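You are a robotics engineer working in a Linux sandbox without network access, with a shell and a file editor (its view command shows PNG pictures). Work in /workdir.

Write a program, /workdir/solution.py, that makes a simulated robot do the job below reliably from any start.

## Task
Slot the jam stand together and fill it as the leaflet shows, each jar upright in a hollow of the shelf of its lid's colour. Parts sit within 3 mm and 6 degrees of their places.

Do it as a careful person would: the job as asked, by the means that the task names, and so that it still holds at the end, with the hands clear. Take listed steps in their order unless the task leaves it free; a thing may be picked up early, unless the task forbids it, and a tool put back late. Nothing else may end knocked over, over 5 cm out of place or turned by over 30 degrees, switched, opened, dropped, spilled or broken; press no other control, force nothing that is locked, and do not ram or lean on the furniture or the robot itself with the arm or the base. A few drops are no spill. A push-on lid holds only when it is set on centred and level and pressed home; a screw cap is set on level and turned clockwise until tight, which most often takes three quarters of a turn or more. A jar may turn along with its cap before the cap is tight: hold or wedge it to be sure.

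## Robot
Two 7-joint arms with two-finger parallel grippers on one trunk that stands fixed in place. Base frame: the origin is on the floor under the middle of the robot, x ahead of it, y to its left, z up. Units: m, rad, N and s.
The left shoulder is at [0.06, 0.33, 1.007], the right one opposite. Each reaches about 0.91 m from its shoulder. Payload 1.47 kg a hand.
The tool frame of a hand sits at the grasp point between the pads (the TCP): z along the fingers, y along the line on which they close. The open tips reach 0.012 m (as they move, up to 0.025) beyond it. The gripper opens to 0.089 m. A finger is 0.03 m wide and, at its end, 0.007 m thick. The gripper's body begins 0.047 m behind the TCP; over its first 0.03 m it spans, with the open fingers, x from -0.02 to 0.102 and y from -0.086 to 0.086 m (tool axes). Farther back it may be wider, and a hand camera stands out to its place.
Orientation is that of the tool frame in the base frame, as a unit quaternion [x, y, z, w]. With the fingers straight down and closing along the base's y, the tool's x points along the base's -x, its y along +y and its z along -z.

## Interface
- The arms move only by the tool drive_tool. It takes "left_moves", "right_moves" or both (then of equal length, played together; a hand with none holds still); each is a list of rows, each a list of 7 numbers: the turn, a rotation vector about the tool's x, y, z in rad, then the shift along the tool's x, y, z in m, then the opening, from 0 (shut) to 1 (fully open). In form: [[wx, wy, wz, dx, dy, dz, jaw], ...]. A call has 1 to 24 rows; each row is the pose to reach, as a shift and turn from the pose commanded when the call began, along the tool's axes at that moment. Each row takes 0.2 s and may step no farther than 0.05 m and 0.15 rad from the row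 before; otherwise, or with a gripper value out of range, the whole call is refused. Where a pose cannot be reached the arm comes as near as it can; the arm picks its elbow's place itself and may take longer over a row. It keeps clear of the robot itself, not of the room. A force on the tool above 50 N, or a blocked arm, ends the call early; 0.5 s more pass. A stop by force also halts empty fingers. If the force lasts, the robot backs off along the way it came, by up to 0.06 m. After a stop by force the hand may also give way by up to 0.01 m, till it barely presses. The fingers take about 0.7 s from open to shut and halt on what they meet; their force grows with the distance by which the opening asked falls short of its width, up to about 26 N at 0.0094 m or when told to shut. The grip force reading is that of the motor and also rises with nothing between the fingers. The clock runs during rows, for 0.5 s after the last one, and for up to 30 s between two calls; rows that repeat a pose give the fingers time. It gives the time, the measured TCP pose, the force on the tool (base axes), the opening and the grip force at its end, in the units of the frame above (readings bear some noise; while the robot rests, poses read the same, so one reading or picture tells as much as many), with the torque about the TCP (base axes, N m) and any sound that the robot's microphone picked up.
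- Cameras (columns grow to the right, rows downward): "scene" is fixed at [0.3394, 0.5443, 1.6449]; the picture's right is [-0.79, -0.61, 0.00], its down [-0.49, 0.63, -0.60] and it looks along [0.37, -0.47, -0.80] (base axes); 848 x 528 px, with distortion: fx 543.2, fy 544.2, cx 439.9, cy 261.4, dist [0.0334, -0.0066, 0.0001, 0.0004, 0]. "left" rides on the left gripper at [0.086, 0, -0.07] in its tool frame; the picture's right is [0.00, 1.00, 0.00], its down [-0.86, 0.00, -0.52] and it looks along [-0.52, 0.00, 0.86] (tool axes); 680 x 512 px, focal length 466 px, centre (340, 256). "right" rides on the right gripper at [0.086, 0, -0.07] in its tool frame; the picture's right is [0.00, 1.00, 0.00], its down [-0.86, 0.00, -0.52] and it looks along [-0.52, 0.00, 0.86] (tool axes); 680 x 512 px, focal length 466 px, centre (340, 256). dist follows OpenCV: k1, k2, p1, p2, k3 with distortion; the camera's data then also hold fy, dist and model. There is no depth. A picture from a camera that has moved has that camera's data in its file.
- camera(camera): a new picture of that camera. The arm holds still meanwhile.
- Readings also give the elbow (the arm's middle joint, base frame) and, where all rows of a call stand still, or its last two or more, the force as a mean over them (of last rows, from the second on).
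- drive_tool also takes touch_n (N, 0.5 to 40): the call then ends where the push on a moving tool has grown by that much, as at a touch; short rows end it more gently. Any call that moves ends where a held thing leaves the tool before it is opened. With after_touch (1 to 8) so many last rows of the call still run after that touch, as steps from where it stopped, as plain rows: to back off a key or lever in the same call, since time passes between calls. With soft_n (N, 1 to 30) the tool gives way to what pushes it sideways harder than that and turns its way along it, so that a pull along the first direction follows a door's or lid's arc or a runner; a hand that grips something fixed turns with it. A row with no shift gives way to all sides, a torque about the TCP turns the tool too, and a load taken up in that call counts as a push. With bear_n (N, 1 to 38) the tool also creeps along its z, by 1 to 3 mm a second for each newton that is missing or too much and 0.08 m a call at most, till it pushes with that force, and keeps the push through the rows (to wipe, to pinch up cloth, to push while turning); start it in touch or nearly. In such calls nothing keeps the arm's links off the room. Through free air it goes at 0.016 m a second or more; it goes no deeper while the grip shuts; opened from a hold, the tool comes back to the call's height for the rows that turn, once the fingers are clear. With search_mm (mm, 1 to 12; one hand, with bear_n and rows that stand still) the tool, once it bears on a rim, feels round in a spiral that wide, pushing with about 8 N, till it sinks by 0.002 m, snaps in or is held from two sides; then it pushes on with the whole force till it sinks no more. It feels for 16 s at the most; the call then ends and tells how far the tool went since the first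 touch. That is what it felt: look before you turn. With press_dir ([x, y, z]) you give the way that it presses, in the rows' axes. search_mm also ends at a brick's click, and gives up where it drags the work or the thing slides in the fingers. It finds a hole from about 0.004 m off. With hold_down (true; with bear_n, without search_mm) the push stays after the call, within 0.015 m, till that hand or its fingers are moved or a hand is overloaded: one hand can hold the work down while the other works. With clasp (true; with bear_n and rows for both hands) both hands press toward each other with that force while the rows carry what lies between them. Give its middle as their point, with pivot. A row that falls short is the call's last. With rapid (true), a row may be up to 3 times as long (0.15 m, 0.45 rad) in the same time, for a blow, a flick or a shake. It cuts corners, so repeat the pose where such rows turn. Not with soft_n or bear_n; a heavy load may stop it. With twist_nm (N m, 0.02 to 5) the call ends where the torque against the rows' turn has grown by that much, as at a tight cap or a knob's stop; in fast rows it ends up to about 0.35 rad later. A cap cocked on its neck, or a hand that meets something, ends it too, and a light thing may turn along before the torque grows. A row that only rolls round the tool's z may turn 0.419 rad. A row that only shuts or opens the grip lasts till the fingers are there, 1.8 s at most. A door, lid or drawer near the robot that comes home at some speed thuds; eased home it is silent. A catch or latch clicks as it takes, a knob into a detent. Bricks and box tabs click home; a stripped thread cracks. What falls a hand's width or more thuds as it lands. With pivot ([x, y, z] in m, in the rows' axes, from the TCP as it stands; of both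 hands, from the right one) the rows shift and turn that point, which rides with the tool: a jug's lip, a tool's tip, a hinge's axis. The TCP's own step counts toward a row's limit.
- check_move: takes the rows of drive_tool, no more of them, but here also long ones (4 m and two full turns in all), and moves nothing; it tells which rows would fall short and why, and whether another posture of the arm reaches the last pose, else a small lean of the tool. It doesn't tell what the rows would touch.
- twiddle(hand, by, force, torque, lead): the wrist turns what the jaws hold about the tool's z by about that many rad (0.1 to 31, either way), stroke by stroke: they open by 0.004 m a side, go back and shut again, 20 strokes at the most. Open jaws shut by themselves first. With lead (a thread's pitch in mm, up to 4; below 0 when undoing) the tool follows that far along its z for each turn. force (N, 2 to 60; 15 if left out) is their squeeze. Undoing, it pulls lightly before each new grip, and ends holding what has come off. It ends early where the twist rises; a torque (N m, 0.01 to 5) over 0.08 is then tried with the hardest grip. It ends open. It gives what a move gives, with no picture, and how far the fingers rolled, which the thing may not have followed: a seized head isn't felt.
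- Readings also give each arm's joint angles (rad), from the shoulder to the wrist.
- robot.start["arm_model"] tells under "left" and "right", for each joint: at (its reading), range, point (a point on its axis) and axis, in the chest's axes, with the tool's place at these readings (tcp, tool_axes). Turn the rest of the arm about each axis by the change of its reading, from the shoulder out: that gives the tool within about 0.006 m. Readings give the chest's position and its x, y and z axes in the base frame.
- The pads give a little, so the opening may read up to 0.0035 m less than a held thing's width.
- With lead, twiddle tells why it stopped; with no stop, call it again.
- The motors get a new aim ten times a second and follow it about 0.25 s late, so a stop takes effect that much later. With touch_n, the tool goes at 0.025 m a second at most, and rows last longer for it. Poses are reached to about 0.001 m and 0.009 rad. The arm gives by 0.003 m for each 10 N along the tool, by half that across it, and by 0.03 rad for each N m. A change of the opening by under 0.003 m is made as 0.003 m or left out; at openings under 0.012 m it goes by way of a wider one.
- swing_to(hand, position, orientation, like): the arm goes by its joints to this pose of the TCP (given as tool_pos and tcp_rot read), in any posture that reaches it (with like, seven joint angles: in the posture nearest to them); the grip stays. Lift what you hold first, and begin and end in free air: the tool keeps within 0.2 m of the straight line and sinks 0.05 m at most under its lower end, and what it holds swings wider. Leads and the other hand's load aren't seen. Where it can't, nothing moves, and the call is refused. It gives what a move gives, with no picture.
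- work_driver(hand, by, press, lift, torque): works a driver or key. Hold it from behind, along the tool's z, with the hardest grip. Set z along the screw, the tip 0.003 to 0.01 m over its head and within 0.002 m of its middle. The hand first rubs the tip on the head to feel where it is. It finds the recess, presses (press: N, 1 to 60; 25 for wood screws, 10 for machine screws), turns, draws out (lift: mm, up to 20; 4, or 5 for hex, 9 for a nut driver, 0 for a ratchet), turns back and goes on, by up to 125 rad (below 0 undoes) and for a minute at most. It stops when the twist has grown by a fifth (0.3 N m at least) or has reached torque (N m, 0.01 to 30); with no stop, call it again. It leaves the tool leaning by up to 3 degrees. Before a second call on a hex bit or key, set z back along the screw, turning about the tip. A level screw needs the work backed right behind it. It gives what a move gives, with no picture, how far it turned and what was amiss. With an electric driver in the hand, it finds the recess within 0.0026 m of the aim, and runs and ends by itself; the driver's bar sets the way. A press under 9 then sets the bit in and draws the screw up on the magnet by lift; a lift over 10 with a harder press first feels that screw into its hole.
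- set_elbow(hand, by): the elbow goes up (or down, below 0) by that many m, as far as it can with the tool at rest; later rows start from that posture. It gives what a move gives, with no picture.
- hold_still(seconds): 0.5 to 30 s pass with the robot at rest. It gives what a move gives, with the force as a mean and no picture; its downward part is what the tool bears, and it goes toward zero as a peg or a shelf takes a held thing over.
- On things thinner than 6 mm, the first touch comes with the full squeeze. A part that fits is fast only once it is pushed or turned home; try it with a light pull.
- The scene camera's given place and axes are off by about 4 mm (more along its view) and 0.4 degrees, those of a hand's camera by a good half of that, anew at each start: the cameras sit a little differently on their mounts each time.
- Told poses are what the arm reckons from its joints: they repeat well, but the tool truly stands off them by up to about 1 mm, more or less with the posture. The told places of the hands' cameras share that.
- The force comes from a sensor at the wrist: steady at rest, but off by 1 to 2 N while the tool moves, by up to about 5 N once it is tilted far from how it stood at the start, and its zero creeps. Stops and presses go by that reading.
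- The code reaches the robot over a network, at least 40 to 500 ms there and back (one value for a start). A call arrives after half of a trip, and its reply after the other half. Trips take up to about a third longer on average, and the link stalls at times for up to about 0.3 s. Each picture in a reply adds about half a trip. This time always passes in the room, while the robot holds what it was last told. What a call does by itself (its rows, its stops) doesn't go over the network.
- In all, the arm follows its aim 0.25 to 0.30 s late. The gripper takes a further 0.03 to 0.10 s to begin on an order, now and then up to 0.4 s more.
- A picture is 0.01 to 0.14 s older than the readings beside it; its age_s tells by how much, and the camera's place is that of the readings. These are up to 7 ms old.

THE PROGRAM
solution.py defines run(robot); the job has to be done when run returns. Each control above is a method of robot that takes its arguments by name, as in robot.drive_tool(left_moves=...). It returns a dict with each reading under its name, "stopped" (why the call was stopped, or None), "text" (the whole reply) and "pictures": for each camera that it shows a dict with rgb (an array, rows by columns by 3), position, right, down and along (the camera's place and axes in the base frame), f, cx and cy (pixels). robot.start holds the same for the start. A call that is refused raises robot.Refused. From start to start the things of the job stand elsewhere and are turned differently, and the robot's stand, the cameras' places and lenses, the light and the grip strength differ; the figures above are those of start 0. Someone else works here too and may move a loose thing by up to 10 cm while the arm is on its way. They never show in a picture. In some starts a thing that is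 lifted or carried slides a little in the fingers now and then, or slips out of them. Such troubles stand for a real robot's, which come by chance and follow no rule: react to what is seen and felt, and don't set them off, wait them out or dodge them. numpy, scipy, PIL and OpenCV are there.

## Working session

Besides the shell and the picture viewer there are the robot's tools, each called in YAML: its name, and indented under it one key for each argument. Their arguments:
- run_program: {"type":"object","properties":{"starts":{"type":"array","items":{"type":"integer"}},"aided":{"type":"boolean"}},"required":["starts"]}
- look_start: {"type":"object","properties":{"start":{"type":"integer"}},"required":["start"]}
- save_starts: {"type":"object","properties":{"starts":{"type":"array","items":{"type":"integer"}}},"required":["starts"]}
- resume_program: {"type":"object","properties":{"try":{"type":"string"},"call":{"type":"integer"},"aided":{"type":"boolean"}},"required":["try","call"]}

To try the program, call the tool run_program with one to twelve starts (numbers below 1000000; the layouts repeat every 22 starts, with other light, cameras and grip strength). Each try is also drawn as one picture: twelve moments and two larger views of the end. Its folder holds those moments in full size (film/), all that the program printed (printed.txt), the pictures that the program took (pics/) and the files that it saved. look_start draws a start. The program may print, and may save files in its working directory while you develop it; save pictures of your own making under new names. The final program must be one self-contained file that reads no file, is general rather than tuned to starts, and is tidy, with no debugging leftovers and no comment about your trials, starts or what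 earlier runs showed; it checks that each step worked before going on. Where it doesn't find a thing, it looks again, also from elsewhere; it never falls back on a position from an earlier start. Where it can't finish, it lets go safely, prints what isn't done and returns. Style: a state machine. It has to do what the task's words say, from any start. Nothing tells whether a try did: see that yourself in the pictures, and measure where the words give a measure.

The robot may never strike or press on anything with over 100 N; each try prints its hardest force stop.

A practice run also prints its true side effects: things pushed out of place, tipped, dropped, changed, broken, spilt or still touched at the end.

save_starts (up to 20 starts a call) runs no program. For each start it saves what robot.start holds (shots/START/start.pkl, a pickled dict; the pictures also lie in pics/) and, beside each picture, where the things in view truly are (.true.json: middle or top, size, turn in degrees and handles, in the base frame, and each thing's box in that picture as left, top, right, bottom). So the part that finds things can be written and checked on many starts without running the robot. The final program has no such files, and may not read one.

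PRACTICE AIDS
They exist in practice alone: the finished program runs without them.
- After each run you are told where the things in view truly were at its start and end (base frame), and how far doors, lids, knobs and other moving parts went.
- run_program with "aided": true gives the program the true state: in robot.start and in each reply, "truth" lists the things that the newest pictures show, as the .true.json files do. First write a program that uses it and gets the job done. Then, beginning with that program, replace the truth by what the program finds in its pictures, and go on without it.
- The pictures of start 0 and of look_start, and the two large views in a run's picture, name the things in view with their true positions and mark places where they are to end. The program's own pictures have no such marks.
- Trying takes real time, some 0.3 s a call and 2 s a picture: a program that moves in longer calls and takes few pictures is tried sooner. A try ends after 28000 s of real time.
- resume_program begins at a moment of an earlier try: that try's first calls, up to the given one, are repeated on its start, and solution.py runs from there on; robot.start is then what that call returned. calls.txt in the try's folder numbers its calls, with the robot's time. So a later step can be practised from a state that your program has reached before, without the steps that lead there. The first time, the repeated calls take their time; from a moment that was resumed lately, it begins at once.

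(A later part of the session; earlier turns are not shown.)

View /workdir/tmp/a.png

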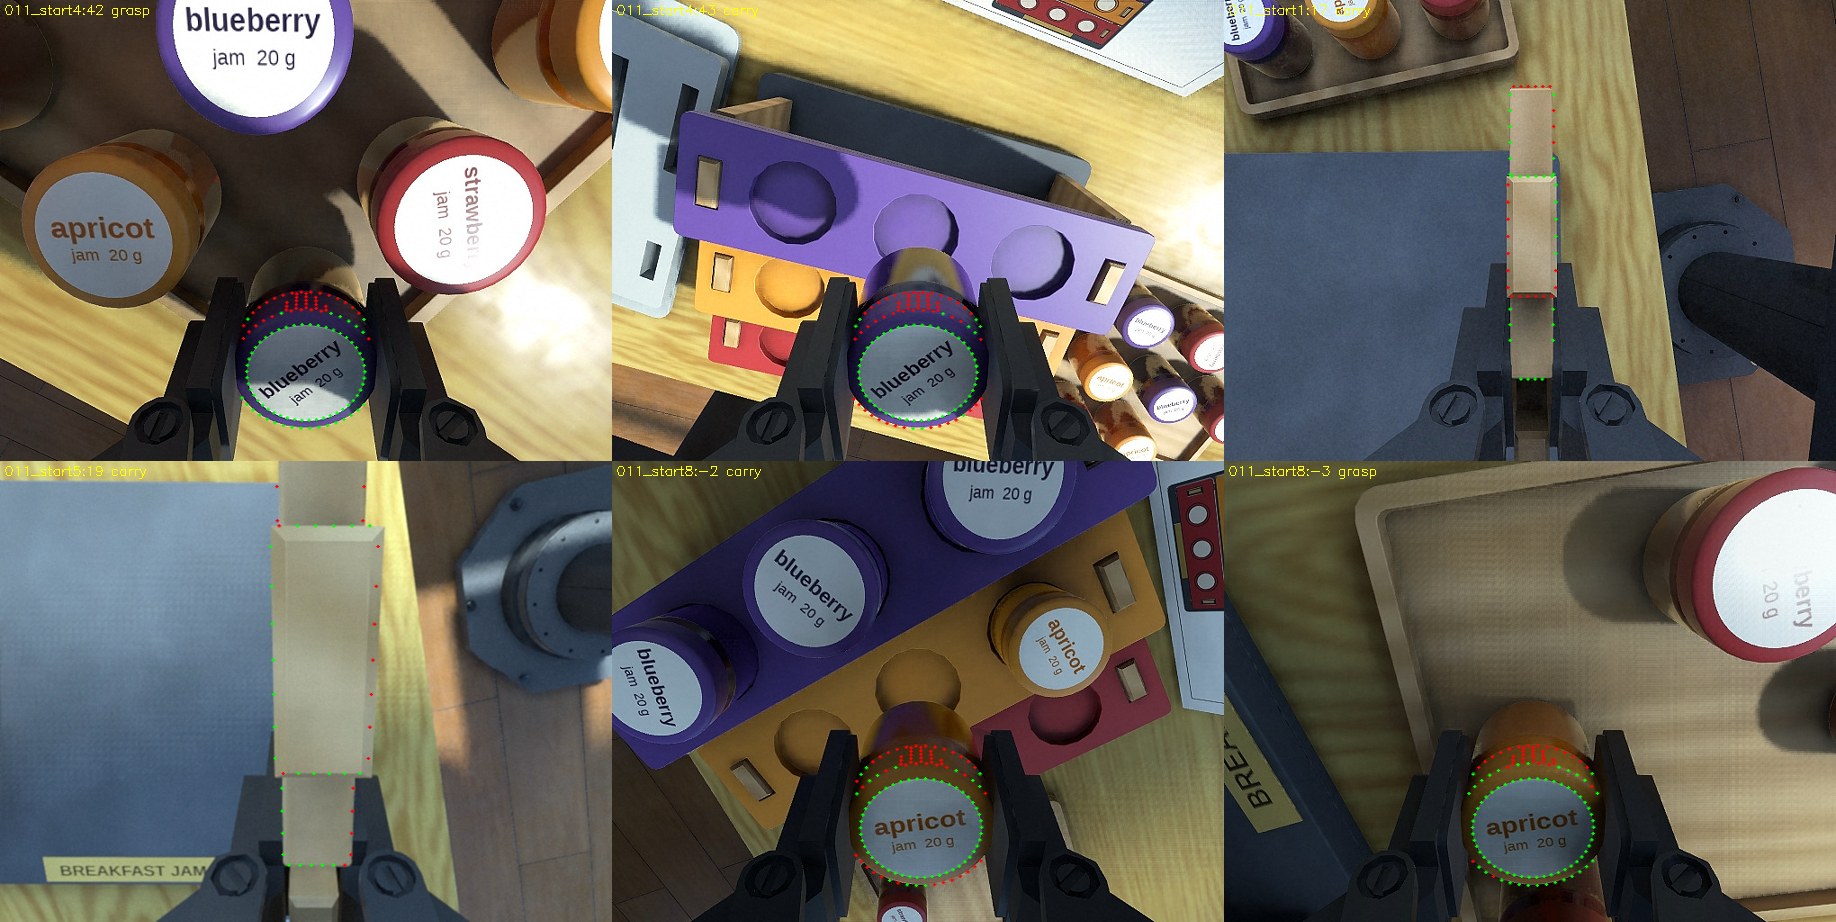

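```bash
cd /workdir && cat build.sh && wc -l src/*.py && cat src/a_core.py src/b_parts.py
```

```text
#!/bin/sh
# build.sh [dev [STOP_AFTER]]
cd /workdir; cat src/[a-z]_*.py > solution.py
if [ "$1" = dev ]; then cat src/log.py >> solution.py; echo "STOP_AFTER=${2:-0}" >> solution.py; fi
python3 -m py_compile solution.py && wc -l solution.py
  257 src/a_core.py
  129 src/b_parts.py
  212 src/c_vision.py
  122 src/d_plan.py
   34 src/dev.py
   68 src/e_arm.py
  154 src/f_world.py
  254 src/g_job.py
   67 src/log.py
   74 src/t1.py
    8 src/t2.py
   31 src/t3.py
   38 src/t4.py
 1448 total
import itertools
from dataclasses import dataclass
from enum import Enum, auto

import cv2
import numpy as np
from scipy import ndimage
from scipy.spatial.transform import Rotation

MM = 1e-3
DEG = np.pi / 180
UP = np.array([0.0, 0.0, 1.0])


# ---------------------------------------------------------------- poses (4 x 4)

def pose(position=(0, 0, 0), axes=None):
    T = np.eye(4)
    T[:3, 3] = position
    if axes is not None:
        T[:3, :3] = axes
    return T


def turn(vector):
    return Rotation.from_rotvec(vector).as_matrix()


def level(x, y, z, yaw=0.0):
    return pose((x, y, z), turn((0, 0, yaw)))


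def inverse(T):
    return pose(-T[:3, :3].T @ T[:3, 3], T[:3, :3].T)


def apply(T, points):
    return np.asarray(points) @ T[:3, :3].T + T[:3, 3]


def moved(T, shift):
    return pose(T[:3, 3] + shift, T[:3, :3])


def twist_of(T):
    """Rotation vector and shift of a pose, as one row of six."""
    return np.r_[Rotation.from_matrix(T[:3, :3]).as_rotvec(), T[:3, 3]]


def from_twist(twist):
    return pose(twist[3:], turn(twist[:3]))


def yaw_of(T):
    return np.arctan2(T[1, 0], T[0, 0])


def wrap(angle):
    return (angle + np.pi) % (2 * np.pi) - np.pi


def gap(A, B):
    """Distance and angle between two poses."""
    twist = twist_of(inverse(A) @ B)
    return np.linalg.norm(twist[3:]), np.linalg.norm(twist[:3])


def blend(A, B, share):
    return A @ from_twist(twist_of(inverse(A) @ B) * share)


def hand_down(heading, lean=0.0):
    """Tool axes with the camera on the side of `heading`, fingers swung that way by `lean`."""
    return turn((0, 0, heading)) @ turn((0, -lean, 0)) @ np.diag([1.0, -1.0, -1.0])


def heading_of(T):
    return np.arctan2(T[0, 1], -T[1, 1])


# ---------------------------------------------------------------- boxes

@dataclass
class Boxes:
    """Oriented boxes: centres (n, 3), axes as columns (n, 3, 3), half sizes (n, 3)."""
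    centre: np.ndarray
    axes: np.ndarray
    half: np.ndarray

    @staticmethod
    def of(spans):
        """From rows of x0, x1, y0, y1, z0, z1 in millimetres."""
        s = np.array(spans, float).reshape(-1, 3, 2) * MM
        return Boxes(s.mean(2), np.tile(np.eye(3), (len(s), 1, 1)), abs(s[..., 1] - s[..., 0]) / 2)

    @staticmethod
    def join(sets):
        sets = [Boxes.of([]), *sets]
        return Boxes(*(np.concatenate([getattr(b, k) for b in sets]) for k in ("centre", "axes", "half")))

    def at(self, T):
        return Boxes(apply(T, self.centre), T[:3, :3] @ self.axes, self.half)

    def grown(self, margin):
        return Boxes(self.centre, self.axes, self.half + margin)

    def clearance(self, other, cap=0.03):
        """Least separation from the other boxes (below 0 where they cut), at most `cap`."""
        reach_a = np.einsum("nij,nj->ni", abs(self.axes), self.half)
        reach_b = np.einsum("nij,nj->ni", abs(other.axes), other.half)
        apart = abs(other.centre[None] - self.centre[:, None]) - reach_a[:, None] - reach_b[None]
        i, j = np.nonzero(apart.max(2) < cap)
        if not len(i):
            return cap
        A, B = self.axes[i].transpose(0, 2, 1), other.axes[j].transpose(0, 2, 1)
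        crossed = np.cross(A[:, :, None], B[:, None]).reshape(-1, 9, 3)
        length = np.linalg.norm(crossed, axis=2, keepdims=True)
        lines = np.concatenate([A, B, np.where(length > 1e-3, crossed / (length + 1e-12), A[:, :1])], 1)
        apart = (abs(np.einsum("nki,ni->nk", lines, other.centre[j] - self.centre[i]))
                 - np.einsum("nkj,nj->nk", abs(lines @ self.axes[i]), self.half[i])
                 - np.einsum("nkj,nj->nk", abs(lines @ other.axes[j]), other.half[j]))
        return min(cap, apart.max(1).min())

    def hide(self, eye, points, slack=0.3 * MM):
        """Which points lie behind one of the boxes, seen from `eye`."""
        if not len(self.half) or not len(points):
            return np.zeros(len(points), bool)
        start = np.einsum("ni,nij->nj", eye - self.centre, self.axes)[:, None]
        ray = (points - eye) @ self.axes
        ray = np.where(abs(ray) < 1e-9, 1e-9, ray)
        half = (self.half - slack)[:, None]
        t0, t1 = (-half - start) / ray, (half - start) / ray
        enter, leave = np.minimum(t0, t1).max(2), np.maximum(t0, t1).min(2)
        return ((enter < leave) & (enter < 1) & (leave > 0)).any(0)


def cylinder(radius, z0, z1):
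    """Four crossed boxes that enclose an upright cylinder (millimetres)."""
    slab = Boxes.of([(-radius, radius, -0.415 * radius, 0.415 * radius, z0, z1)])
    return Boxes.join(slab.at(level(0, 0, 0, k * np.pi / 4)) for k in range(4))


def rod(a, b, radius):
    z = (b - a) / np.linalg.norm(b - a)
    x = np.cross(z, UP if abs(z[2]) < 0.9 else (1.0, 0.0, 0.0))
    x /= np.linalg.norm(x)
    return Boxes(((a + b) / 2)[None], np.array([x, np.cross(z, x), z]).T[None],
                 np.array([[radius, radius, np.linalg.norm(b - a) / 2]]))


# ---------------------------------------------------------------- the gripper's shape

FULL_OPENING = 0.089


def tip_reach(opening):
    """How far the finger tips stand beyond the TCP at an opening."""
    return np.sqrt(0.0547 ** 2 - (opening / 2 - 0.0095) ** 2) - 0.030


def pad_boxes(opening):
    w, t = opening / 2 / MM, tip_reach(opening) / MM
    return Boxes.of([(-15, 15, s * w, s * (w + 7), t - 40, t) for s in (-1, 1)])


def hand_boxes(opening, camera=True):
    """All of the gripper but its pads."""
    w, t = opening / 2 / MM, tip_reach(opening) / MM
    elbow = 55 + 0.72 * w
    spans = [(-23, 34, -52, 52, -85, -47), (-37, 37, -52, 52, -150, -85), (-38, 38, -53, 53, -190, -150),
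             (-58, -30, -18, 18, -122, -83)]
    if camera:
        spans += [(72, 109, -15, 15, -101, -65), (34, 80, -6, 6, -130, -88)]
    for s in (-1, 1):
        spans += [(-8, 8, s * (w + 7), s * (w + 13), t - 42, t - 11),
                  (-16, 16, s * (w + 1), s * (w + 18), -50, t - 40),
                  (-7, 7, s * (w + 18), s * (w + 30), -50, t - 46),
                  (-7, 7, s * (w + 18), s * elbow, -92, t - 57)]
    return Boxes.of(spans)


def gripper_boxes(opening, camera=True):
    return Boxes.join([pad_boxes(opening), hand_boxes(opening, camera)])


# ---------------------------------------------------------------- arm kinematics

UPPER_ARM = np.array([0.0525, 0.0, 0.293])
FOREARM = np.array([-0.0775, 0.0, 0.3425])
WRIST_TO_TCP = np.array([-0.076, 0.0, 0.2468])
STRAIGHT_ELBOW = np.arctan2(UPPER_ARM[0], UPPER_ARM[2]) - np.arctan2(FOREARM[0], FOREARM[2])


class Kinematics:
    """Closed-form postures of one arm, one for each angle of its last joint."""

    def __init__(self, model, chest):
        self.shoulder = np.array(model["point"][0]) + chest
        self.range = np.array(model["range"])
        sign = np.sign(model["axis"][0][2])
        self.signs = np.array([sign, 1, sign, 1, sign, 1, sign])
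        self.roll = np.linspace(-2.95, 2.95, 119)
        self.unroll = turn(np.outer(-self.roll, UP))

    def postures(self, T):
        """Joint angles (n, 7), elbows and wrists (n, 3) of the postures that reach T."""
        R6 = T[:3, :3] @ np.diag([-1.0, -1.0, 1.0]) @ self.unroll
        reach = T[:3, 3] - R6 @ WRIST_TO_TCP - self.shoulder
        a, b = np.linalg.norm(UPPER_ARM), np.linalg.norm(FOREARM)
        cosine = ((reach ** 2).sum(1) - a * a - b * b) / (2 * a * b)
        keep = np.tile(np.flatnonzero(abs(cosine) < 1), 2)
        if not len(keep):
            return np.zeros((0, 7)), np.zeros((0, 3)), np.zeros((0, 3))
        side = np.repeat([-1, 1], len(keep) // 2)
        R6, reach, q7 = R6[keep], reach[keep], self.roll[keep]
        q4 = STRAIGHT_ELBOW + np.arccos(cosine[keep])
        unbend = turn(np.outer(-q4, (0, 1, 0)))
        g = unbend @ UPPER_ARM + FOREARM
        rx, rz = (reach * R6[..., 0]).sum(1), (reach * R6[..., 2]).sum(1)
        ratio = g[:, 2] / np.hypot(rx, rz)
        q6 = wrap(side * np.arccos(np.clip(ratio, -1, 1)) - np.arctan2(rx, rz))
        z4 = np.cos(q6)[:, None] * R6[..., 2] - np.sin(q6)[:, None] * R6[..., 0]
        x4 = (reach - g[:, 2:] * z4) / g[:, :1]
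        y4 = np.cross(z4, x4)
        q5 = np.arctan2(-(x4 * R6[..., 1]).sum(1), (y4 * R6[..., 1]).sum(1))
        R3 = np.stack([x4, y4, z4], 2) @ unbend
        q1, q2 = np.arctan2(R3[:, 1, 2], R3[:, 0, 2]), np.arccos(np.clip(R3[:, 2, 2], -1, 1))
        q3 = np.arctan2(R3[:, 2, 1], -R3[:, 2, 0])
        back = abs(q3) > np.pi / 2
        q1, q2, q3 = wrap(q1 + back * np.pi), np.where(back, -q2, q2), wrap(q3 + back * np.pi)
        q = np.stack([q1, q2, q3, q4, q5, q6, q7], 1) * self.signs
        good = (abs(ratio) < 1) & (q > self.range[:, 0] + 0.1).all(1) & (q < self.range[:, 1] - 0.1).all(1)
        return q[good], (self.shoulder + R3 @ UPPER_ARM)[good], (self.shoulder + reach)[good]

    def best(self, T):
        """(strain, joints, elbow, wrist) of the easiest elbow-up posture at T, or None."""
        q, elbow, wrist = self.postures(T)
        good = (elbow[:, 2] > (self.shoulder[2] + wrist[:, 2]) / 2 + 0.03) & (q[:, 3] > 0.68) & (abs(q[:, 4]) < 2.2)
        if not good.any():
            return None
        q, elbow, wrist = q[good], elbow[good], wrist[good]
        strain = (4 * np.maximum(1.15 - q[:, 3], 0) ** 2 + 4 * np.maximum(q[:, 3] - 2.6, 0) ** 2
                  + 0.05 * q[:, 2] ** 2 + 0.05 * q[:, 4] ** 2 + np.maximum(abs(q[:, 6]) - 2.3, 0) ** 2
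                  + np.maximum(0.3 - q[:, 5], 0) ** 2)
        k = np.argmin(strain)
        return strain[k], q[k], elbow[k], wrist[k]

    def bearing(self, point):
        return np.arctan2(*(point - self.shoulder)[1::-1])

    def within_reach(self, T):
        """T, drawn toward the shoulder as far as it takes to reach it with some slack."""
        inward = -apply(level(0, 0, 0, self.bearing(T[:3, 3])), (5 * MM, 0, 0))
        for k in range(60):
            if self.best(moved(T, k * inward)) is not None:
                return moved(T, k * inward)
        return T


# ---------------------------------------------------------------- the kit's shapes

@dataclass
class Edges:
    """Points on edges, each with its direction, its two faces' normals and widths, and a tone.

    The tone is +1 where the first face is the brighter one, -1 where it is the darker, else 0.
    """
    point: np.ndarray
    along: np.ndarray
    normals: np.ndarray
    widths: np.ndarray
    tone: np.ndarray

    @staticmethod
    def line(a, b, normals, widths, tone=0, step=3.0):
        """From a to b in millimetres, with the first face on the left as seen from outside."""
        a, b = np.array(a, float), np.array(b, float)
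        length = np.linalg.norm(b - a)
        n = max(1, int(length / step))
        points = a + np.outer((np.arange(n) + 0.5) / n, b - a)
        return Edges(points * MM, np.tile((b - a) / length, (n, 1)), np.tile(np.array(normals, float), (n, 1, 1)),
                     np.tile(np.array(widths) * MM, (n, 1)), np.full(n, tone))

    @staticmethod
    def join(sets):
        return Edges(*map(np.concatenate, zip(*(vars(edges).values() for edges in sets))))

    def only(self, keep):
        return Edges(*(value[keep] for value in vars(self).values()))

    def at(self, T):
        R = T[:3, :3]
        return Edges(apply(T, self.point), self.along @ R.T, self.normals @ R.T, self.widths, self.tone)


def rectangle(x, y, width, depth, cut=0.0):
    """Corners, anticlockwise; `cut` bevels them."""
    a, b = width / 2, depth / 2
    half = [(a, cut - b), (a, b - cut), (a - cut, b), (cut - a, b)] if cut else [(a, -b), (a, b)]
    return np.vstack([half, -np.array(half)]) + (x, y)


def polygon(x, y, radius, sides):
    angles = np.arange(sides) * 2 * np.pi / sides
    return np.c_[x + radius * np.cos(angles), y + radius * np.sin(angles)]


def marking(corners, tone, step=3.0):
    """Outline of a hole (tone -1) or a label (tone +1) in a top face at z = 0."""
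    return Edges.join(Edges.line((*a, 0), (*b, 0), (UP, UP), (1e3, 1e3), tone, step)
                      for a, b in zip(corners, np.roll(corners, -1, 0)))


def prism(corners, z0, z1, step=3.0, rounded=False):
    """Outer edges of an extruded outline; with `rounded`, all but those of its bevelled corners."""
    run = np.roll(corners, -1, 0) - corners
    length = np.linalg.norm(run, axis=1)
    wall = np.c_[run[:, 1], -run[:, 0], 0 * length] / length[:, None]
    lines = []
    for k, a in enumerate(corners):
        b = a + run[k]
        if not rounded or length[k] > 20:
            lines += [Edges.line((*a, z1), (*b, z1), (UP, wall[k]), (20, z1 - z0), 0, step),
                      Edges.line((*b, z0), (*a, z0), (-UP, wall[k]), (20, z1 - z0), 0, step)]
        if not rounded and np.cross(wall[k - 1], wall[k])[2] > 0:
            lines.append(Edges.line((*a, z0), (*a, z1), wall[[k - 1, k]], length[[k - 1, k]], 0, step / 2))
    return Edges.join(lines)


@dataclass(eq=False)
class Shape:
    edges: Edges
    boxes: Boxes
    convex: bool = False


SLOT_X = 96
STEP_Y = {"purple": 61, "orange": 0, "red": -61}
STEP_Z = {"purple": 93, "orange": 65, "red": 37}
HOLLOW_X = (-58, 0, 58)
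TAB, SHELF_THICKNESS, HOLLOW_DEPTH, JAR_HEIGHT = 12, 10, 6, 42


def foot_shape():
    """Origin in the middle of the top face, y toward the back."""
    slots = [marking(rectangle(x, y, 10.4, depth), -1)
             for x in (-SLOT_X, SLOT_X) for y, depth in ((45, 61.4), (-60, 31.4))]
    body = prism(rectangle(0, 0, 230, 210, 8), -17.5, 0, step=6, rounded=True)
    return Shape(Edges.join([body, *slots, marking(rectangle(0, -94.2, 100.4, 16.2), 1, 4)]),
                 Boxes.of([(-115, 115, -105, 105, -20, 0)]))


def side_shape():
    """Origin in the middle of the body's lower edge, y toward the high end."""
    outline = [(-91.5, 0)]
    spans = []
    for a, b in ((-75, -45), (15, 75)):
        outline += [(a, 0), (a, -TAB), (b, -TAB), (b, 0)]
        spans.append((-4.5, 4.5, a, b, -TAB, 1))
    outline.append((91.5, 0))
    for y, z in zip(STEP_Y.values(), STEP_Z.values()):
        a, b = y + 10.8, y - 10.8
        outline += [(y + 30.5, z), (a, z), (a, z + TAB), (b, z + TAB), (b, z), (y - 30.5, z)]
        spans += [(-4.5, 4.5, y - 30.5, 91.5, 0, z), (-4.5, 4.5, y - 11, y + 11, z - 1, z + TAB)]
    edges = prism(np.array(outline), -4.5, 4.5).at(pose(axes=np.roll(np.eye(3), 1, 0)))
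    on_tab = np.isin(np.round(edges.point[:, 2] / MM) - TAB, list(STEP_Z.values()))
    edges.point[on_tab, 0] *= 8.6 / 9
    edges.widths[on_tab] = 0.1 * MM  # a tab's crown tapers: only its outline counts
    return Shape(edges, Boxes.of(spans))


def shelf_shape():
    """Origin in the middle of the top face, x along its length."""
    holes = [marking(rectangle(x, 0, 10.4, 23.4), -1) for x in (-SLOT_X, SLOT_X)]
    holes += [marking(polygon(x, 0, 19.85, 32), -1) for x in HOLLOW_X]
    body = prism(rectangle(0, 0, 220, 58, 4), -SHELF_THICKNESS, 0, step=4, rounded=True)
    return Shape(Edges.join([body, *holes]), Boxes.of([(-110, 110, -29, 29, -SHELF_THICKNESS, 0)]))


def jar_shape():
    """Origin in the middle of the lid."""
    lid = prism(polygon(0, 0, 18.75, 48), -9.5, -0.8)
    return Shape(Edges.join([lid, marking(polygon(0, 0, 15.1, 48), 1)]), cylinder(19, -JAR_HEIGHT, 0), True)


FOOT, SIDE, SHELF, JAR = foot_shape(), side_shape(), shelf_shape(), jar_shape()
```

```bash
cd /workdir && cat src/c_vision.py
```

```text
# ---------------------------------------------------------------- pictures and edge fitting

class View:
    """One picture with its camera; `mount` corrects the told camera pose."""

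    def __init__(self, picture, mount=np.eye(4), screens=Boxes.of([])):
        u, _, vt = np.linalg.svd(np.array([picture[k] for k in ("right", "down", "along")]).T)
        self.told = pose(picture["position"], u @ vt)
        self.mount = mount
        self.screens = screens
        self.focal = np.array([picture["f"], picture.get("fy", picture["f"])])
        self.middle = np.array([picture["cx"], picture["cy"]]) - 0.5
        self.radial = picture.get("dist", (0.0, 0.0))[:2]
        self.rgb = np.asarray(picture["rgb"], np.float32)
        self.image = np.log(cv2.GaussianBlur(self.rgb, (0, 0), 0.7) + 30)

    @property
    def camera(self):
        return self.told @ self.mount

    @property
    def eye(self):
        return self.camera[:3, 3]

    def project(self, points):
        local = apply(inverse(self.camera), points)
        flat = np.where(local[..., 2:] > 0.01, local[..., :2] / np.maximum(local[..., 2:], 0.01), 2.0)
        r2 = np.minimum((flat ** 2).sum(-1, keepdims=True), 1.5)
        return self.middle + self.focal * flat * (1 + self.radial[0] * r2 + self.radial[1] * r2 ** 2)

    def holds(self, pixels, border=4):
        return ((pixels > border) & (pixels < np.array(self.rgb.shape[1::-1]) - 1 - border)).all(-1)

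    def shows(self, points, others=Boxes.of([])):
        seen = self.holds(self.project(points))
        seen[seen] = ~Boxes.join([self.screens, others]).hide(self.eye, points[seen])
        return seen

    def sample(self, pixels):
        grid = pixels.reshape(len(pixels), -1, 2).astype(np.float32)
        values = cv2.remap(self.image, grid, None, cv2.INTER_LINEAR, borderMode=cv2.BORDER_REPLICATE)
        return values.reshape(*pixels.shape[:-1], 3)


def visible_edges(view, shape, T, others):
    """The edges that stand out in the picture: outlines, and creases between two broad faces."""
    edges = shape.edges.at(T)
    sight = view.eye - edges.point
    distance = np.linalg.norm(sight, axis=1, keepdims=True)
    breadth = np.einsum("nki,ni->nk", edges.normals, sight) * edges.widths * view.focal[0] / distance ** 2
    keep = (breadth.prod(1) < 0) | (breadth.min(1) > 5)
    keep &= abs((edges.along * sight / distance).sum(1)) < 0.95
    keep[keep] = view.shows(edges.point[keep], others if shape.convex else Boxes.join([others, shape.boxes.at(T)]))
    return shape.edges.only(keep)


def seek_edges(view, edges, reach):
    """For each edge point: the nearest strong edge in the picture, its normal and its strength."""
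    pixels = view.project(edges.point)
    along = view.project(edges.point + edges.along * MM) - pixels
    along /= np.linalg.norm(along, axis=1, keepdims=True)
    normal = np.c_[along[:, 1], -along[:, 0]]
    steps = np.arange(-2 * reach - 3, 2 * reach + 4) / 2
    grid = (pixels[:, None, None] + steps[:, None, None] * normal[:, None, None]
            + np.arange(-2, 3)[:, None] * along[:, None, None])
    profile = np.exp(view.sample(grid)).mean(2)
    rise = (profile[:, 2:] - profile[:, :-2]) / profile.mean((1, 2), keepdims=True)
    slope = np.linalg.norm(rise, axis=2) * (rise.sum(2) * edges.tone[:, None] >= 0)
    before, here, after = slope[:, :-2], slope[:, 1:-1], slope[:, 2:]
    peak = here * ((here >= before) & (here > after))
    best = np.argmax(peak * np.exp(-(steps[2:-2] / reach) ** 2), 1)
    before, here, after, peak = (a[np.arange(len(best)), best] for a in (before, here, after, peak))
    offset = steps[2:-2][best] + np.clip(0.25 * (after - before) / (2 * here - before - after + 1e-9), -0.3, 0.3)
    return pixels + offset[:, None] * normal, normal, peak ** 2 / (peak ** 2 + 0.04 ** 2)


@dataclass
class Fit:
    """A measured pose; `information` weighs a twist in the part's own axes."""
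    pose: np.ndarray
    support: float = 0.0
    count: int = 0
    information: np.ndarray = None


def fit(view, shape, guess, spread, others=Boxes.of([]), reaches=(8, 5, 3, 2, 2), start=None):
    """Lay a shape's edges on the picture; `spread` tells how far the pose may stray from the guess."""
    prior = np.diag(np.asarray(spread, float) ** -2)
    T = guess if start is None else start
    for reach in reaches:
        edges = visible_edges(view, shape, T, others)
        if len(edges.point) < 12:
            return Fit(guess)
        found, normal, strength = seek_edges(view, edges.at(T), reach)

        def misfit(P):
            return ((view.project(apply(P, edges.point)) - found) * normal).sum(1)

        J = np.array([misfit(T @ from_twist(step)) - misfit(T) for step in np.eye(6) * 1e-5]).T / 1e-5
        for scale in (0.7, 0.45, 0.3, 0.3):
            error = misfit(T)
            weight = strength / (1 + (error / (scale * reach + 0.3)) ** 2) ** 2
            information = J.T @ (weight[:, None] * J)
            pull = J.T @ (weight * error) + prior @ twist_of(inverse(guess) @ T)
            T = T @ from_twist(-np.linalg.solve(information + prior, pull))
    return Fit(T, float((strength * (abs(misfit(T)) < 1.2)).mean()), len(found), information)


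def refit(view, shape, guess, spread, others):
    """A fit that starts again from round the guess where it fails to take hold."""
    best = fit(view, shape, guess, spread, others)
    for x, y in polygon(0, 0, min(spread[3], 2.5 * MM), 6):
        if best.support > 0.8 or not best.count:
            break
        best = max(best, fit(view, shape, guess, spread, others, start=guess @ level(x, y, 0)),
                   key=lambda seen: seen.support)
    return best


def adjoint(T):
    R = T[:3, :3]
    return np.block([[R, 0 * R], [np.cross(T[:3, 3], R.T).T, R]])


MOUNT_SPREAD = np.array([0.005, 0.005, 0.005, 3 * MM, 3 * MM, 5 * MM])
ARM_SPREAD = np.array([0.0006, 0.0006, 0.0006, 0.3 * MM, 0.3 * MM, 0.3 * MM])


def calibrate(sightings):
    """The mount that brings one camera's sightings (view, part, fit) of level parts into agreement."""
    views = list(dict.fromkeys(view for view, _, _ in sightings))
    parts = list(dict.fromkeys(part for _, part, _ in sightings))
    spread = np.r_[MOUNT_SPREAD, np.tile(ARM_SPREAD, len(views)), np.ones(3 * len(parts))]
    normal, pull = np.diag(spread ** -2), np.zeros(len(spread))
    for view, part, seen in sightings:
        in_camera = inverse(view.camera) @ seen.pose
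        v, p = 6 + 6 * views.index(view), 6 + 6 * len(views) + 3 * parts.index(part)
        J = np.zeros((6, len(spread)))
        J[:, :6] = J[:, v:v + 6] = adjoint(inverse(in_camera))
        J[2:5, p:p + 3] = -np.eye(3)
        normal += J.T @ seen.information @ J
        pull += J.T @ seen.information @ twist_of(inverse(view.told @ in_camera) @ part.pose)
    return from_twist(np.linalg.solve(normal, pull)[:6])


# ---------------------------------------------------------------- searching a picture

CELL = 2 * MM


class EdgeMaps:
    """How well pictures, laid flat on a plane of some height, show an edge of some direction."""

    def __init__(self, views, low, high, others):
        self.views, self.others = views, others
        self.xy = np.stack(np.meshgrid(*(np.arange(a, b, CELL) for a, b in zip(low, high)), indexing="ij"), -1)
        self.planes, self.maps = {}, {}

    def flatten(self, view, z):
        """Where the plane is seen, the gradient's squares, and the gradient of brightness."""
        points = np.dstack([self.xy, np.full(self.xy.shape[:2], z)])
        pixels = view.project(points).astype(np.float32)
        blur = 0.4 * CELL * view.focal[0] / max(view.eye[2] - z, 0.05)
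        flat = cv2.remap(cv2.GaussianBlur(view.image, (0, 0), blur), pixels, None, cv2.INTER_LINEAR)
        sparse = points[::4, ::4]
        seen = view.shows(sparse.reshape(-1, 3), self.others).reshape(sparse.shape[:2])
        seen = seen.repeat(4, 0).repeat(4, 1)[:len(flat), :flat.shape[1]] & view.holds(pixels)
        gx, gy = np.gradient(flat, axis=(0, 1))
        squares = np.array([np.einsum("ijc,ijc->ij", a, b) for a, b in ((gx, gx), (gx, gy), (gy, gy))])
        return seen, *(seen * squares / (squares[0] + squares[2] + 0.07 ** 2)), gx.sum(2), gy.sum(2)

    def response(self, z, sector, tone):
        key = z, sector % (16 if tone else 8), tone
        if z not in self.planes:
            self.planes[z] = [self.flatten(view, z) for view in self.views]
        if key not in self.maps:
            x, y = np.float32((-np.sin(sector * np.pi / 8), np.cos(sector * np.pi / 8)))
            total, count = np.float32((0.1, 0.3))
            for seen, xx, xy, yy, gx, gy in self.planes[z]:
                total = total + (x * x * xx + 2 * x * y * xy + y * y * yy) ** 2 * (tone * (x * gx + y * gy) >= 0)
                count = count + seen
            self.maps[key] = (255 * total / count).astype(np.uint16)
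        return self.maps[key]


def search(views, shape, attitude, yaws, low, high, most, others=Boxes.of([])):
    """Likeliest poses of a shape that rests as in `attitude`, with its origin between low and high."""
    edges = shape.edges.at(attitude)
    edges = edges.only((edges.normals[..., 2].max(1) > 0.7) & (abs(edges.along[:, 2]) < 0.3))
    edges = edges.only(np.random.default_rng(0).permutation(len(edges.point))[:110])
    rim = int(np.linalg.norm(edges.point[:, :2], axis=1).max() / CELL) + 2
    maps = EdgeMaps(views, np.array(low) - rim * CELL, np.array(high) + rim * CELL, others)
    places = maps.xy[rim:-rim, rim:-rim]
    rows, columns = places.shape[:2]
    best, best_yaw = np.zeros((rows, columns), np.uint16), np.zeros((rows, columns))
    for yaw in yaws:
        turned = edges.at(level(0, 0, 0, yaw))
        sectors = np.round(np.arctan2(turned.along[:, 1], turned.along[:, 0]) * 8 / np.pi).astype(int)
        cells = np.round(turned.point[:, :2] / CELL).astype(int) + rim
        score = np.zeros_like(best)
        for (i, j), z, sector, tone in zip(cells, turned.point[:, 2].round(3), sectors, turned.tone.tolist()):
            score += maps.response(z, sector, tone)[i:i + rows, j:j + columns]
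        best_yaw[score > best] = yaw
        best = np.maximum(best, score)
    poses = []
    while len(poses) < most and best.max() > 0.37 * 255 * len(edges.point):
        i, j = np.unravel_index(best.argmax(), best.shape)
        poses.append(level(*places[i, j], 0, best_yaw[i, j]) @ attitude)
        best[max(i - 8, 0):i + 9, max(j - 8, 0):j + 9] = 0
    return poses
```

```bash
cd /workdir && cat src/d_plan.py src/e_arm.py
```

```text
# ---------------------------------------------------------------- grasps

@dataclass(eq=False)
class Grasp:
    tool: np.ndarray        # the TCP in the part's frame
    opening: float          # to come down and to let go
    width: float            # what the shut gripper should read
    cost: float
    feel_floor: bool = False


def side_grasps():
    """Across the thickness, best deep down and near the middle; else by the ends of the middle tab."""
    for way, lean, y, depth in itertools.product((-1, 1), (0, 15, 30, 45, 60), (-60, -25, 8, 35, 60), (20, 30, 40)):
        axes = hand_down(way * np.pi / 2, lean * DEG)
        z = max(z for colour, z in STEP_Z.items() if y > STEP_Y[colour] - 31) - depth
        tool = pose(np.array([0, y, z + 8]) * MM - (tip_reach(9 * MM) - 8 * MM) * axes[:, 2], axes)
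        if z > 15 and hand_boxes(20 * MM).at(tool).clearance(SIDE.boxes) > 5 * MM:
            cost = ((y - 10) / 60) ** 2 + ((lean - 20) / 60) ** 2 + (40 - depth) / 60 + 0.1 * (way > 0)
            yield Grasp(tool, 20 * MM, 9 * MM, cost)
    for heading, lean in itertools.product((0, np.pi), np.array([15, 30, 45]) * DEG):
        axes = hand_down(heading, lean)
        tips = (STEP_Z["orange"] + 1.2 + 4.5 * np.tan(lean)) * MM * UP
        yield Grasp(pose(tips - tip_reach(22 * MM) * axes[:, 2], axes), 30 * MM, 22 * MM, 0.8 + lean ** 2)


def dipped(x, y, depth, width, heading, lean):
    """The TCP at which the pads dip `depth` under a top face, evenly about x, y (millimetres)."""
    axes = hand_down(heading, lean)
    ahead = min(30 * np.cos(lean), depth / max(np.tan(lean), 1e-3))
    behind = depth * np.tan(lean)
    corner = apply(level(x, y, -depth, heading), ((behind - ahead) / 2, 0, 0)) * MM
    return pose(corner + axes @ (15 * MM, 0, -tip_reach(width * MM)), axes)


def shelf_grasps():
    """Across the width, by the wall in front of a hollow, or by the bridge between two hollows."""
    for heading, lean in itertools.product((0, np.pi), np.array([0, 20, 30, 45]) * DEG):
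        for x in (-58, -29, 0, 29, 58):
            yield Grasp(dipped(x, 0, 8.5, 58, heading, lean), 70 * MM, 58 * MM, (x / 70) ** 2 + 0.5 * lean ** 2)
        wall, bridge = (10, 20) if lean else (16, 32)
        pinches = [(x, wall / 2 - 29, wall, heading) for x in HOLLOW_X]
        pinches += [(x, 0, bridge, heading + np.pi / 2) for x in (-29, 29)]
        for x, y, width, way in pinches:
            yield Grasp(dipped(x, y, 5.2, width, way, lean), (width + 12) * MM, width * MM,
                        0.3 + (x / 70) ** 2 + 0.8 * lean ** 2, feel_floor=True)


def jar_grasps():
    for lean in (10, 20, 30, 40, 50):
        axes = hand_down(0, lean * DEG)
        yield Grasp(pose(-12 * MM * UP - (tip_reach(38 * MM) - 12 * MM) * axes[:, 2], axes),
                    47 * MM, 37.5 * MM, ((lean - 20) / 50) ** 2)


GRASPS = {SIDE: list(side_grasps()), SHELF: list(shelf_grasps()), JAR: list(jar_grasps())}
SYMMETRY = {FOOT: 1, SIDE: 1, SHELF: 2, JAR: 24}


def effort(kinematics, tool, opening, obstacles):
    """How hard and how tight it is to come down to a tool pose; infinite where it can't be done."""
    if abs(wrap(heading_of(tool) - kinematics.bearing(tool[:3, 3]))) > 2.6:
        return np.inf
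    low, high = kinematics.best(tool), kinematics.best(moved(tool, 0.025 * UP))
    if low is None or high is None:
        return np.inf
    strain, _, elbow, wrist = low
    hand = Boxes.join([pad_boxes(opening), hand_boxes(opening)])
    room = min(hand.at(moved(tool, rise * UP)).clearance(obstacles, 8 * MM) for rise in (0, 0.025, 0.06))
    arm = Boxes.join([rod(elbow, wrist, 0.05), rod(wrist, apply(tool, (0, 0, -0.2)), 0.05)])
    if room < 0.8 * MM or arm.clearance(obstacles) < 5 * MM:
        return np.inf
    return max(strain, high[0]) + 1.5 * MM / room


def easiest(kinematics, shape, T, grasp, obstacles):
    """(effort, pose) for the easiest of the ways round in which a shape can be taken to lie at T."""
    ways = [T @ level(0, 0, 0, 2 * np.pi * k / SYMMETRY[shape]) for k in range(SYMMETRY[shape])]
    return min(((effort(kinematics, P @ grasp.tool, grasp.opening, obstacles), P) for P in ways),
               key=lambda way: way[0])


# ---------------------------------------------------------------- routes

def route(kinematics, start, goal, body, obstacles):
    """Poses that lead up, across and down, as low as leaves the body room; the wrist never winds up."""
    ends = start, goal
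    away = [wrap(heading_of(T) - kinematics.bearing(T[:3, 3])) for T in ends]
    leans = [pose(axes=turn(-heading_of(T) * UP) @ T[:3, :3]) for T in ends]

    def on_the_way(share, z):
        place = np.append(start[:2, 3] + share * (goal[:2, 3] - start[:2, 3]), z)
        heading = kinematics.bearing(place) + away[0] + share * (away[1] - away[0])
        return kinematics.within_reach(level(*place, heading) @ blend(*leans, share))

    count = 2 + int(np.linalg.norm(goal[:2, 3] - start[:2, 3]) / 0.02 + abs(away[1] - away[0]) / 0.15)
    for height in max(start[2, 3], goal[2, 3]) + np.arange(0, 0.2, 0.015):
        across = [on_the_way(share, height) for share in np.linspace(0, 1, count)]
        if all(body.at(T).clearance(obstacles, 0.015) >= 0.015 for T in across):
            break
    up = [on_the_way(0, z) for z in np.arange(start[2, 3] + 0.02, height, 0.02)]
    down = [on_the_way(1, z) for z in np.arange(height - 0.02, goal[2, 3], -0.02)]
    return [*up, across[0], *across, across[-1], *down, goal]


CAMERA_PLACE = np.array([0.085, 0.0, -0.07])
CAMERA_PITCH = 31 * DEG


def viewpoint(kinematics, target, height, heading):
    """A tool pose from which the camera looks at the target from as nearly above as the arm can reach."""
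    outward = apply(level(0, 0, 0, kinematics.bearing(target)), (1, 0, 0))
    for back in np.arange(0, 0.6, 0.04):
        slant = turn(np.cross(outward, UP) * np.arctan2(back, height))
        axes = slant @ hand_down(kinematics.bearing(target) + heading, CAMERA_PITCH)
        tool = pose(target + height * UP - back * outward - axes @ CAMERA_PLACE, axes)
        posture = kinematics.best(tool)
        if posture is not None and posture[0] < 0.6:
            return tool
    return None


# ---------------------------------------------------------------- one arm

class Arm:
    """Drives one arm and keeps its readings; `aim` is the pose last commanded."""

    def __init__(self, robot, hand):
        self.robot, self.hand = robot, hand
        self.kinematics = Kinematics(robot.start["arm_model"][hand], np.array(robot.start["chest position"]))
        side = np.sign(self.kinematics.shoulder[1])
        self.rest = pose((0.3, 0.55 * side, 1.15), hand_down(0.7 * side))
        self.mount, self.calibrated = np.eye(4), False
        self.note(robot.start)
        self.aim, self.opening = self.pose, self.width

    def note(self, reply):
        place, quaternion, self.width, force = (reply[f"{self.hand}_{name}"]
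                                                for name in ("tool_pos", "tcp_rot", "gripper_width", "force"))
        self.pose = pose(place, Rotation.from_quat(quaternion).as_matrix())
        self.force = np.array(force)

    def drive(self, waypoints, pace=0.04, **options):
        """Move through the poses; returns why the move was cut short, or None."""
        path = []
        for A, B in zip([self.aim, *waypoints], waypoints):
            distance, angle = gap(A, B)
            count = int(max(distance / pace, angle / 0.14)) + 1
            path += [blend(A, B, (k + 1) / count) for k in range(count)]
        for first in range(0, len(path), 24):
            leg = path[first:first + 24]
            jaw = min(self.opening / FULL_OPENING, 1.0)
            rows = [[*twist_of(inverse(self.aim) @ T).tolist(), jaw] for T in leg]
            reply = self.robot.drive_tool(**{f"{self.hand}_moves": rows}, **options)
            self.note(reply)
            if reply["stopped"]:
                passed = (blend(A, B, k / 50) for A, B in zip([self.aim, *leg], leg) for k in range(51))
                self.aim = min(passed, key=lambda T: np.dot(gap(T, self.pose), (1, 0.1)))
            else:
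                self.aim = leg[-1]
            if np.dot(gap(self.aim, self.pose), (1, 0.1)) > 8 * MM:
                self.aim = self.pose
                return reply["stopped"] or "fell short"
            if reply["stopped"]:
                return reply["stopped"]
        return None

    def shift(self, vector, **options):
        return self.drive([moved(self.aim, vector)], **options)

    def set_opening(self, opening):
        self.opening = opening
        self.drive([self.aim, self.aim])

    def settle(self):
        """Command the aim anew in absolute terms, so that no error of relative moves remains."""
        posture = self.kinematics.best(self.aim)
        if posture is None:
            return
        try:
            self.note(self.robot.swing_to(hand=self.hand, position=self.aim[:3, 3].tolist(), like=posture[1].tolist(),
                                          orientation=Rotation.from_matrix(self.aim[:3, :3]).as_quat().tolist()))
        except self.robot.Refused:
            self.aim = self.pose

    def look(self):
        picture = self.robot.camera(camera=self.hand)["pictures"][self.hand]
        return View(picture, self.mount, gripper_boxes(self.width, camera=False).grown(2 * MM).at(self.pose))
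```

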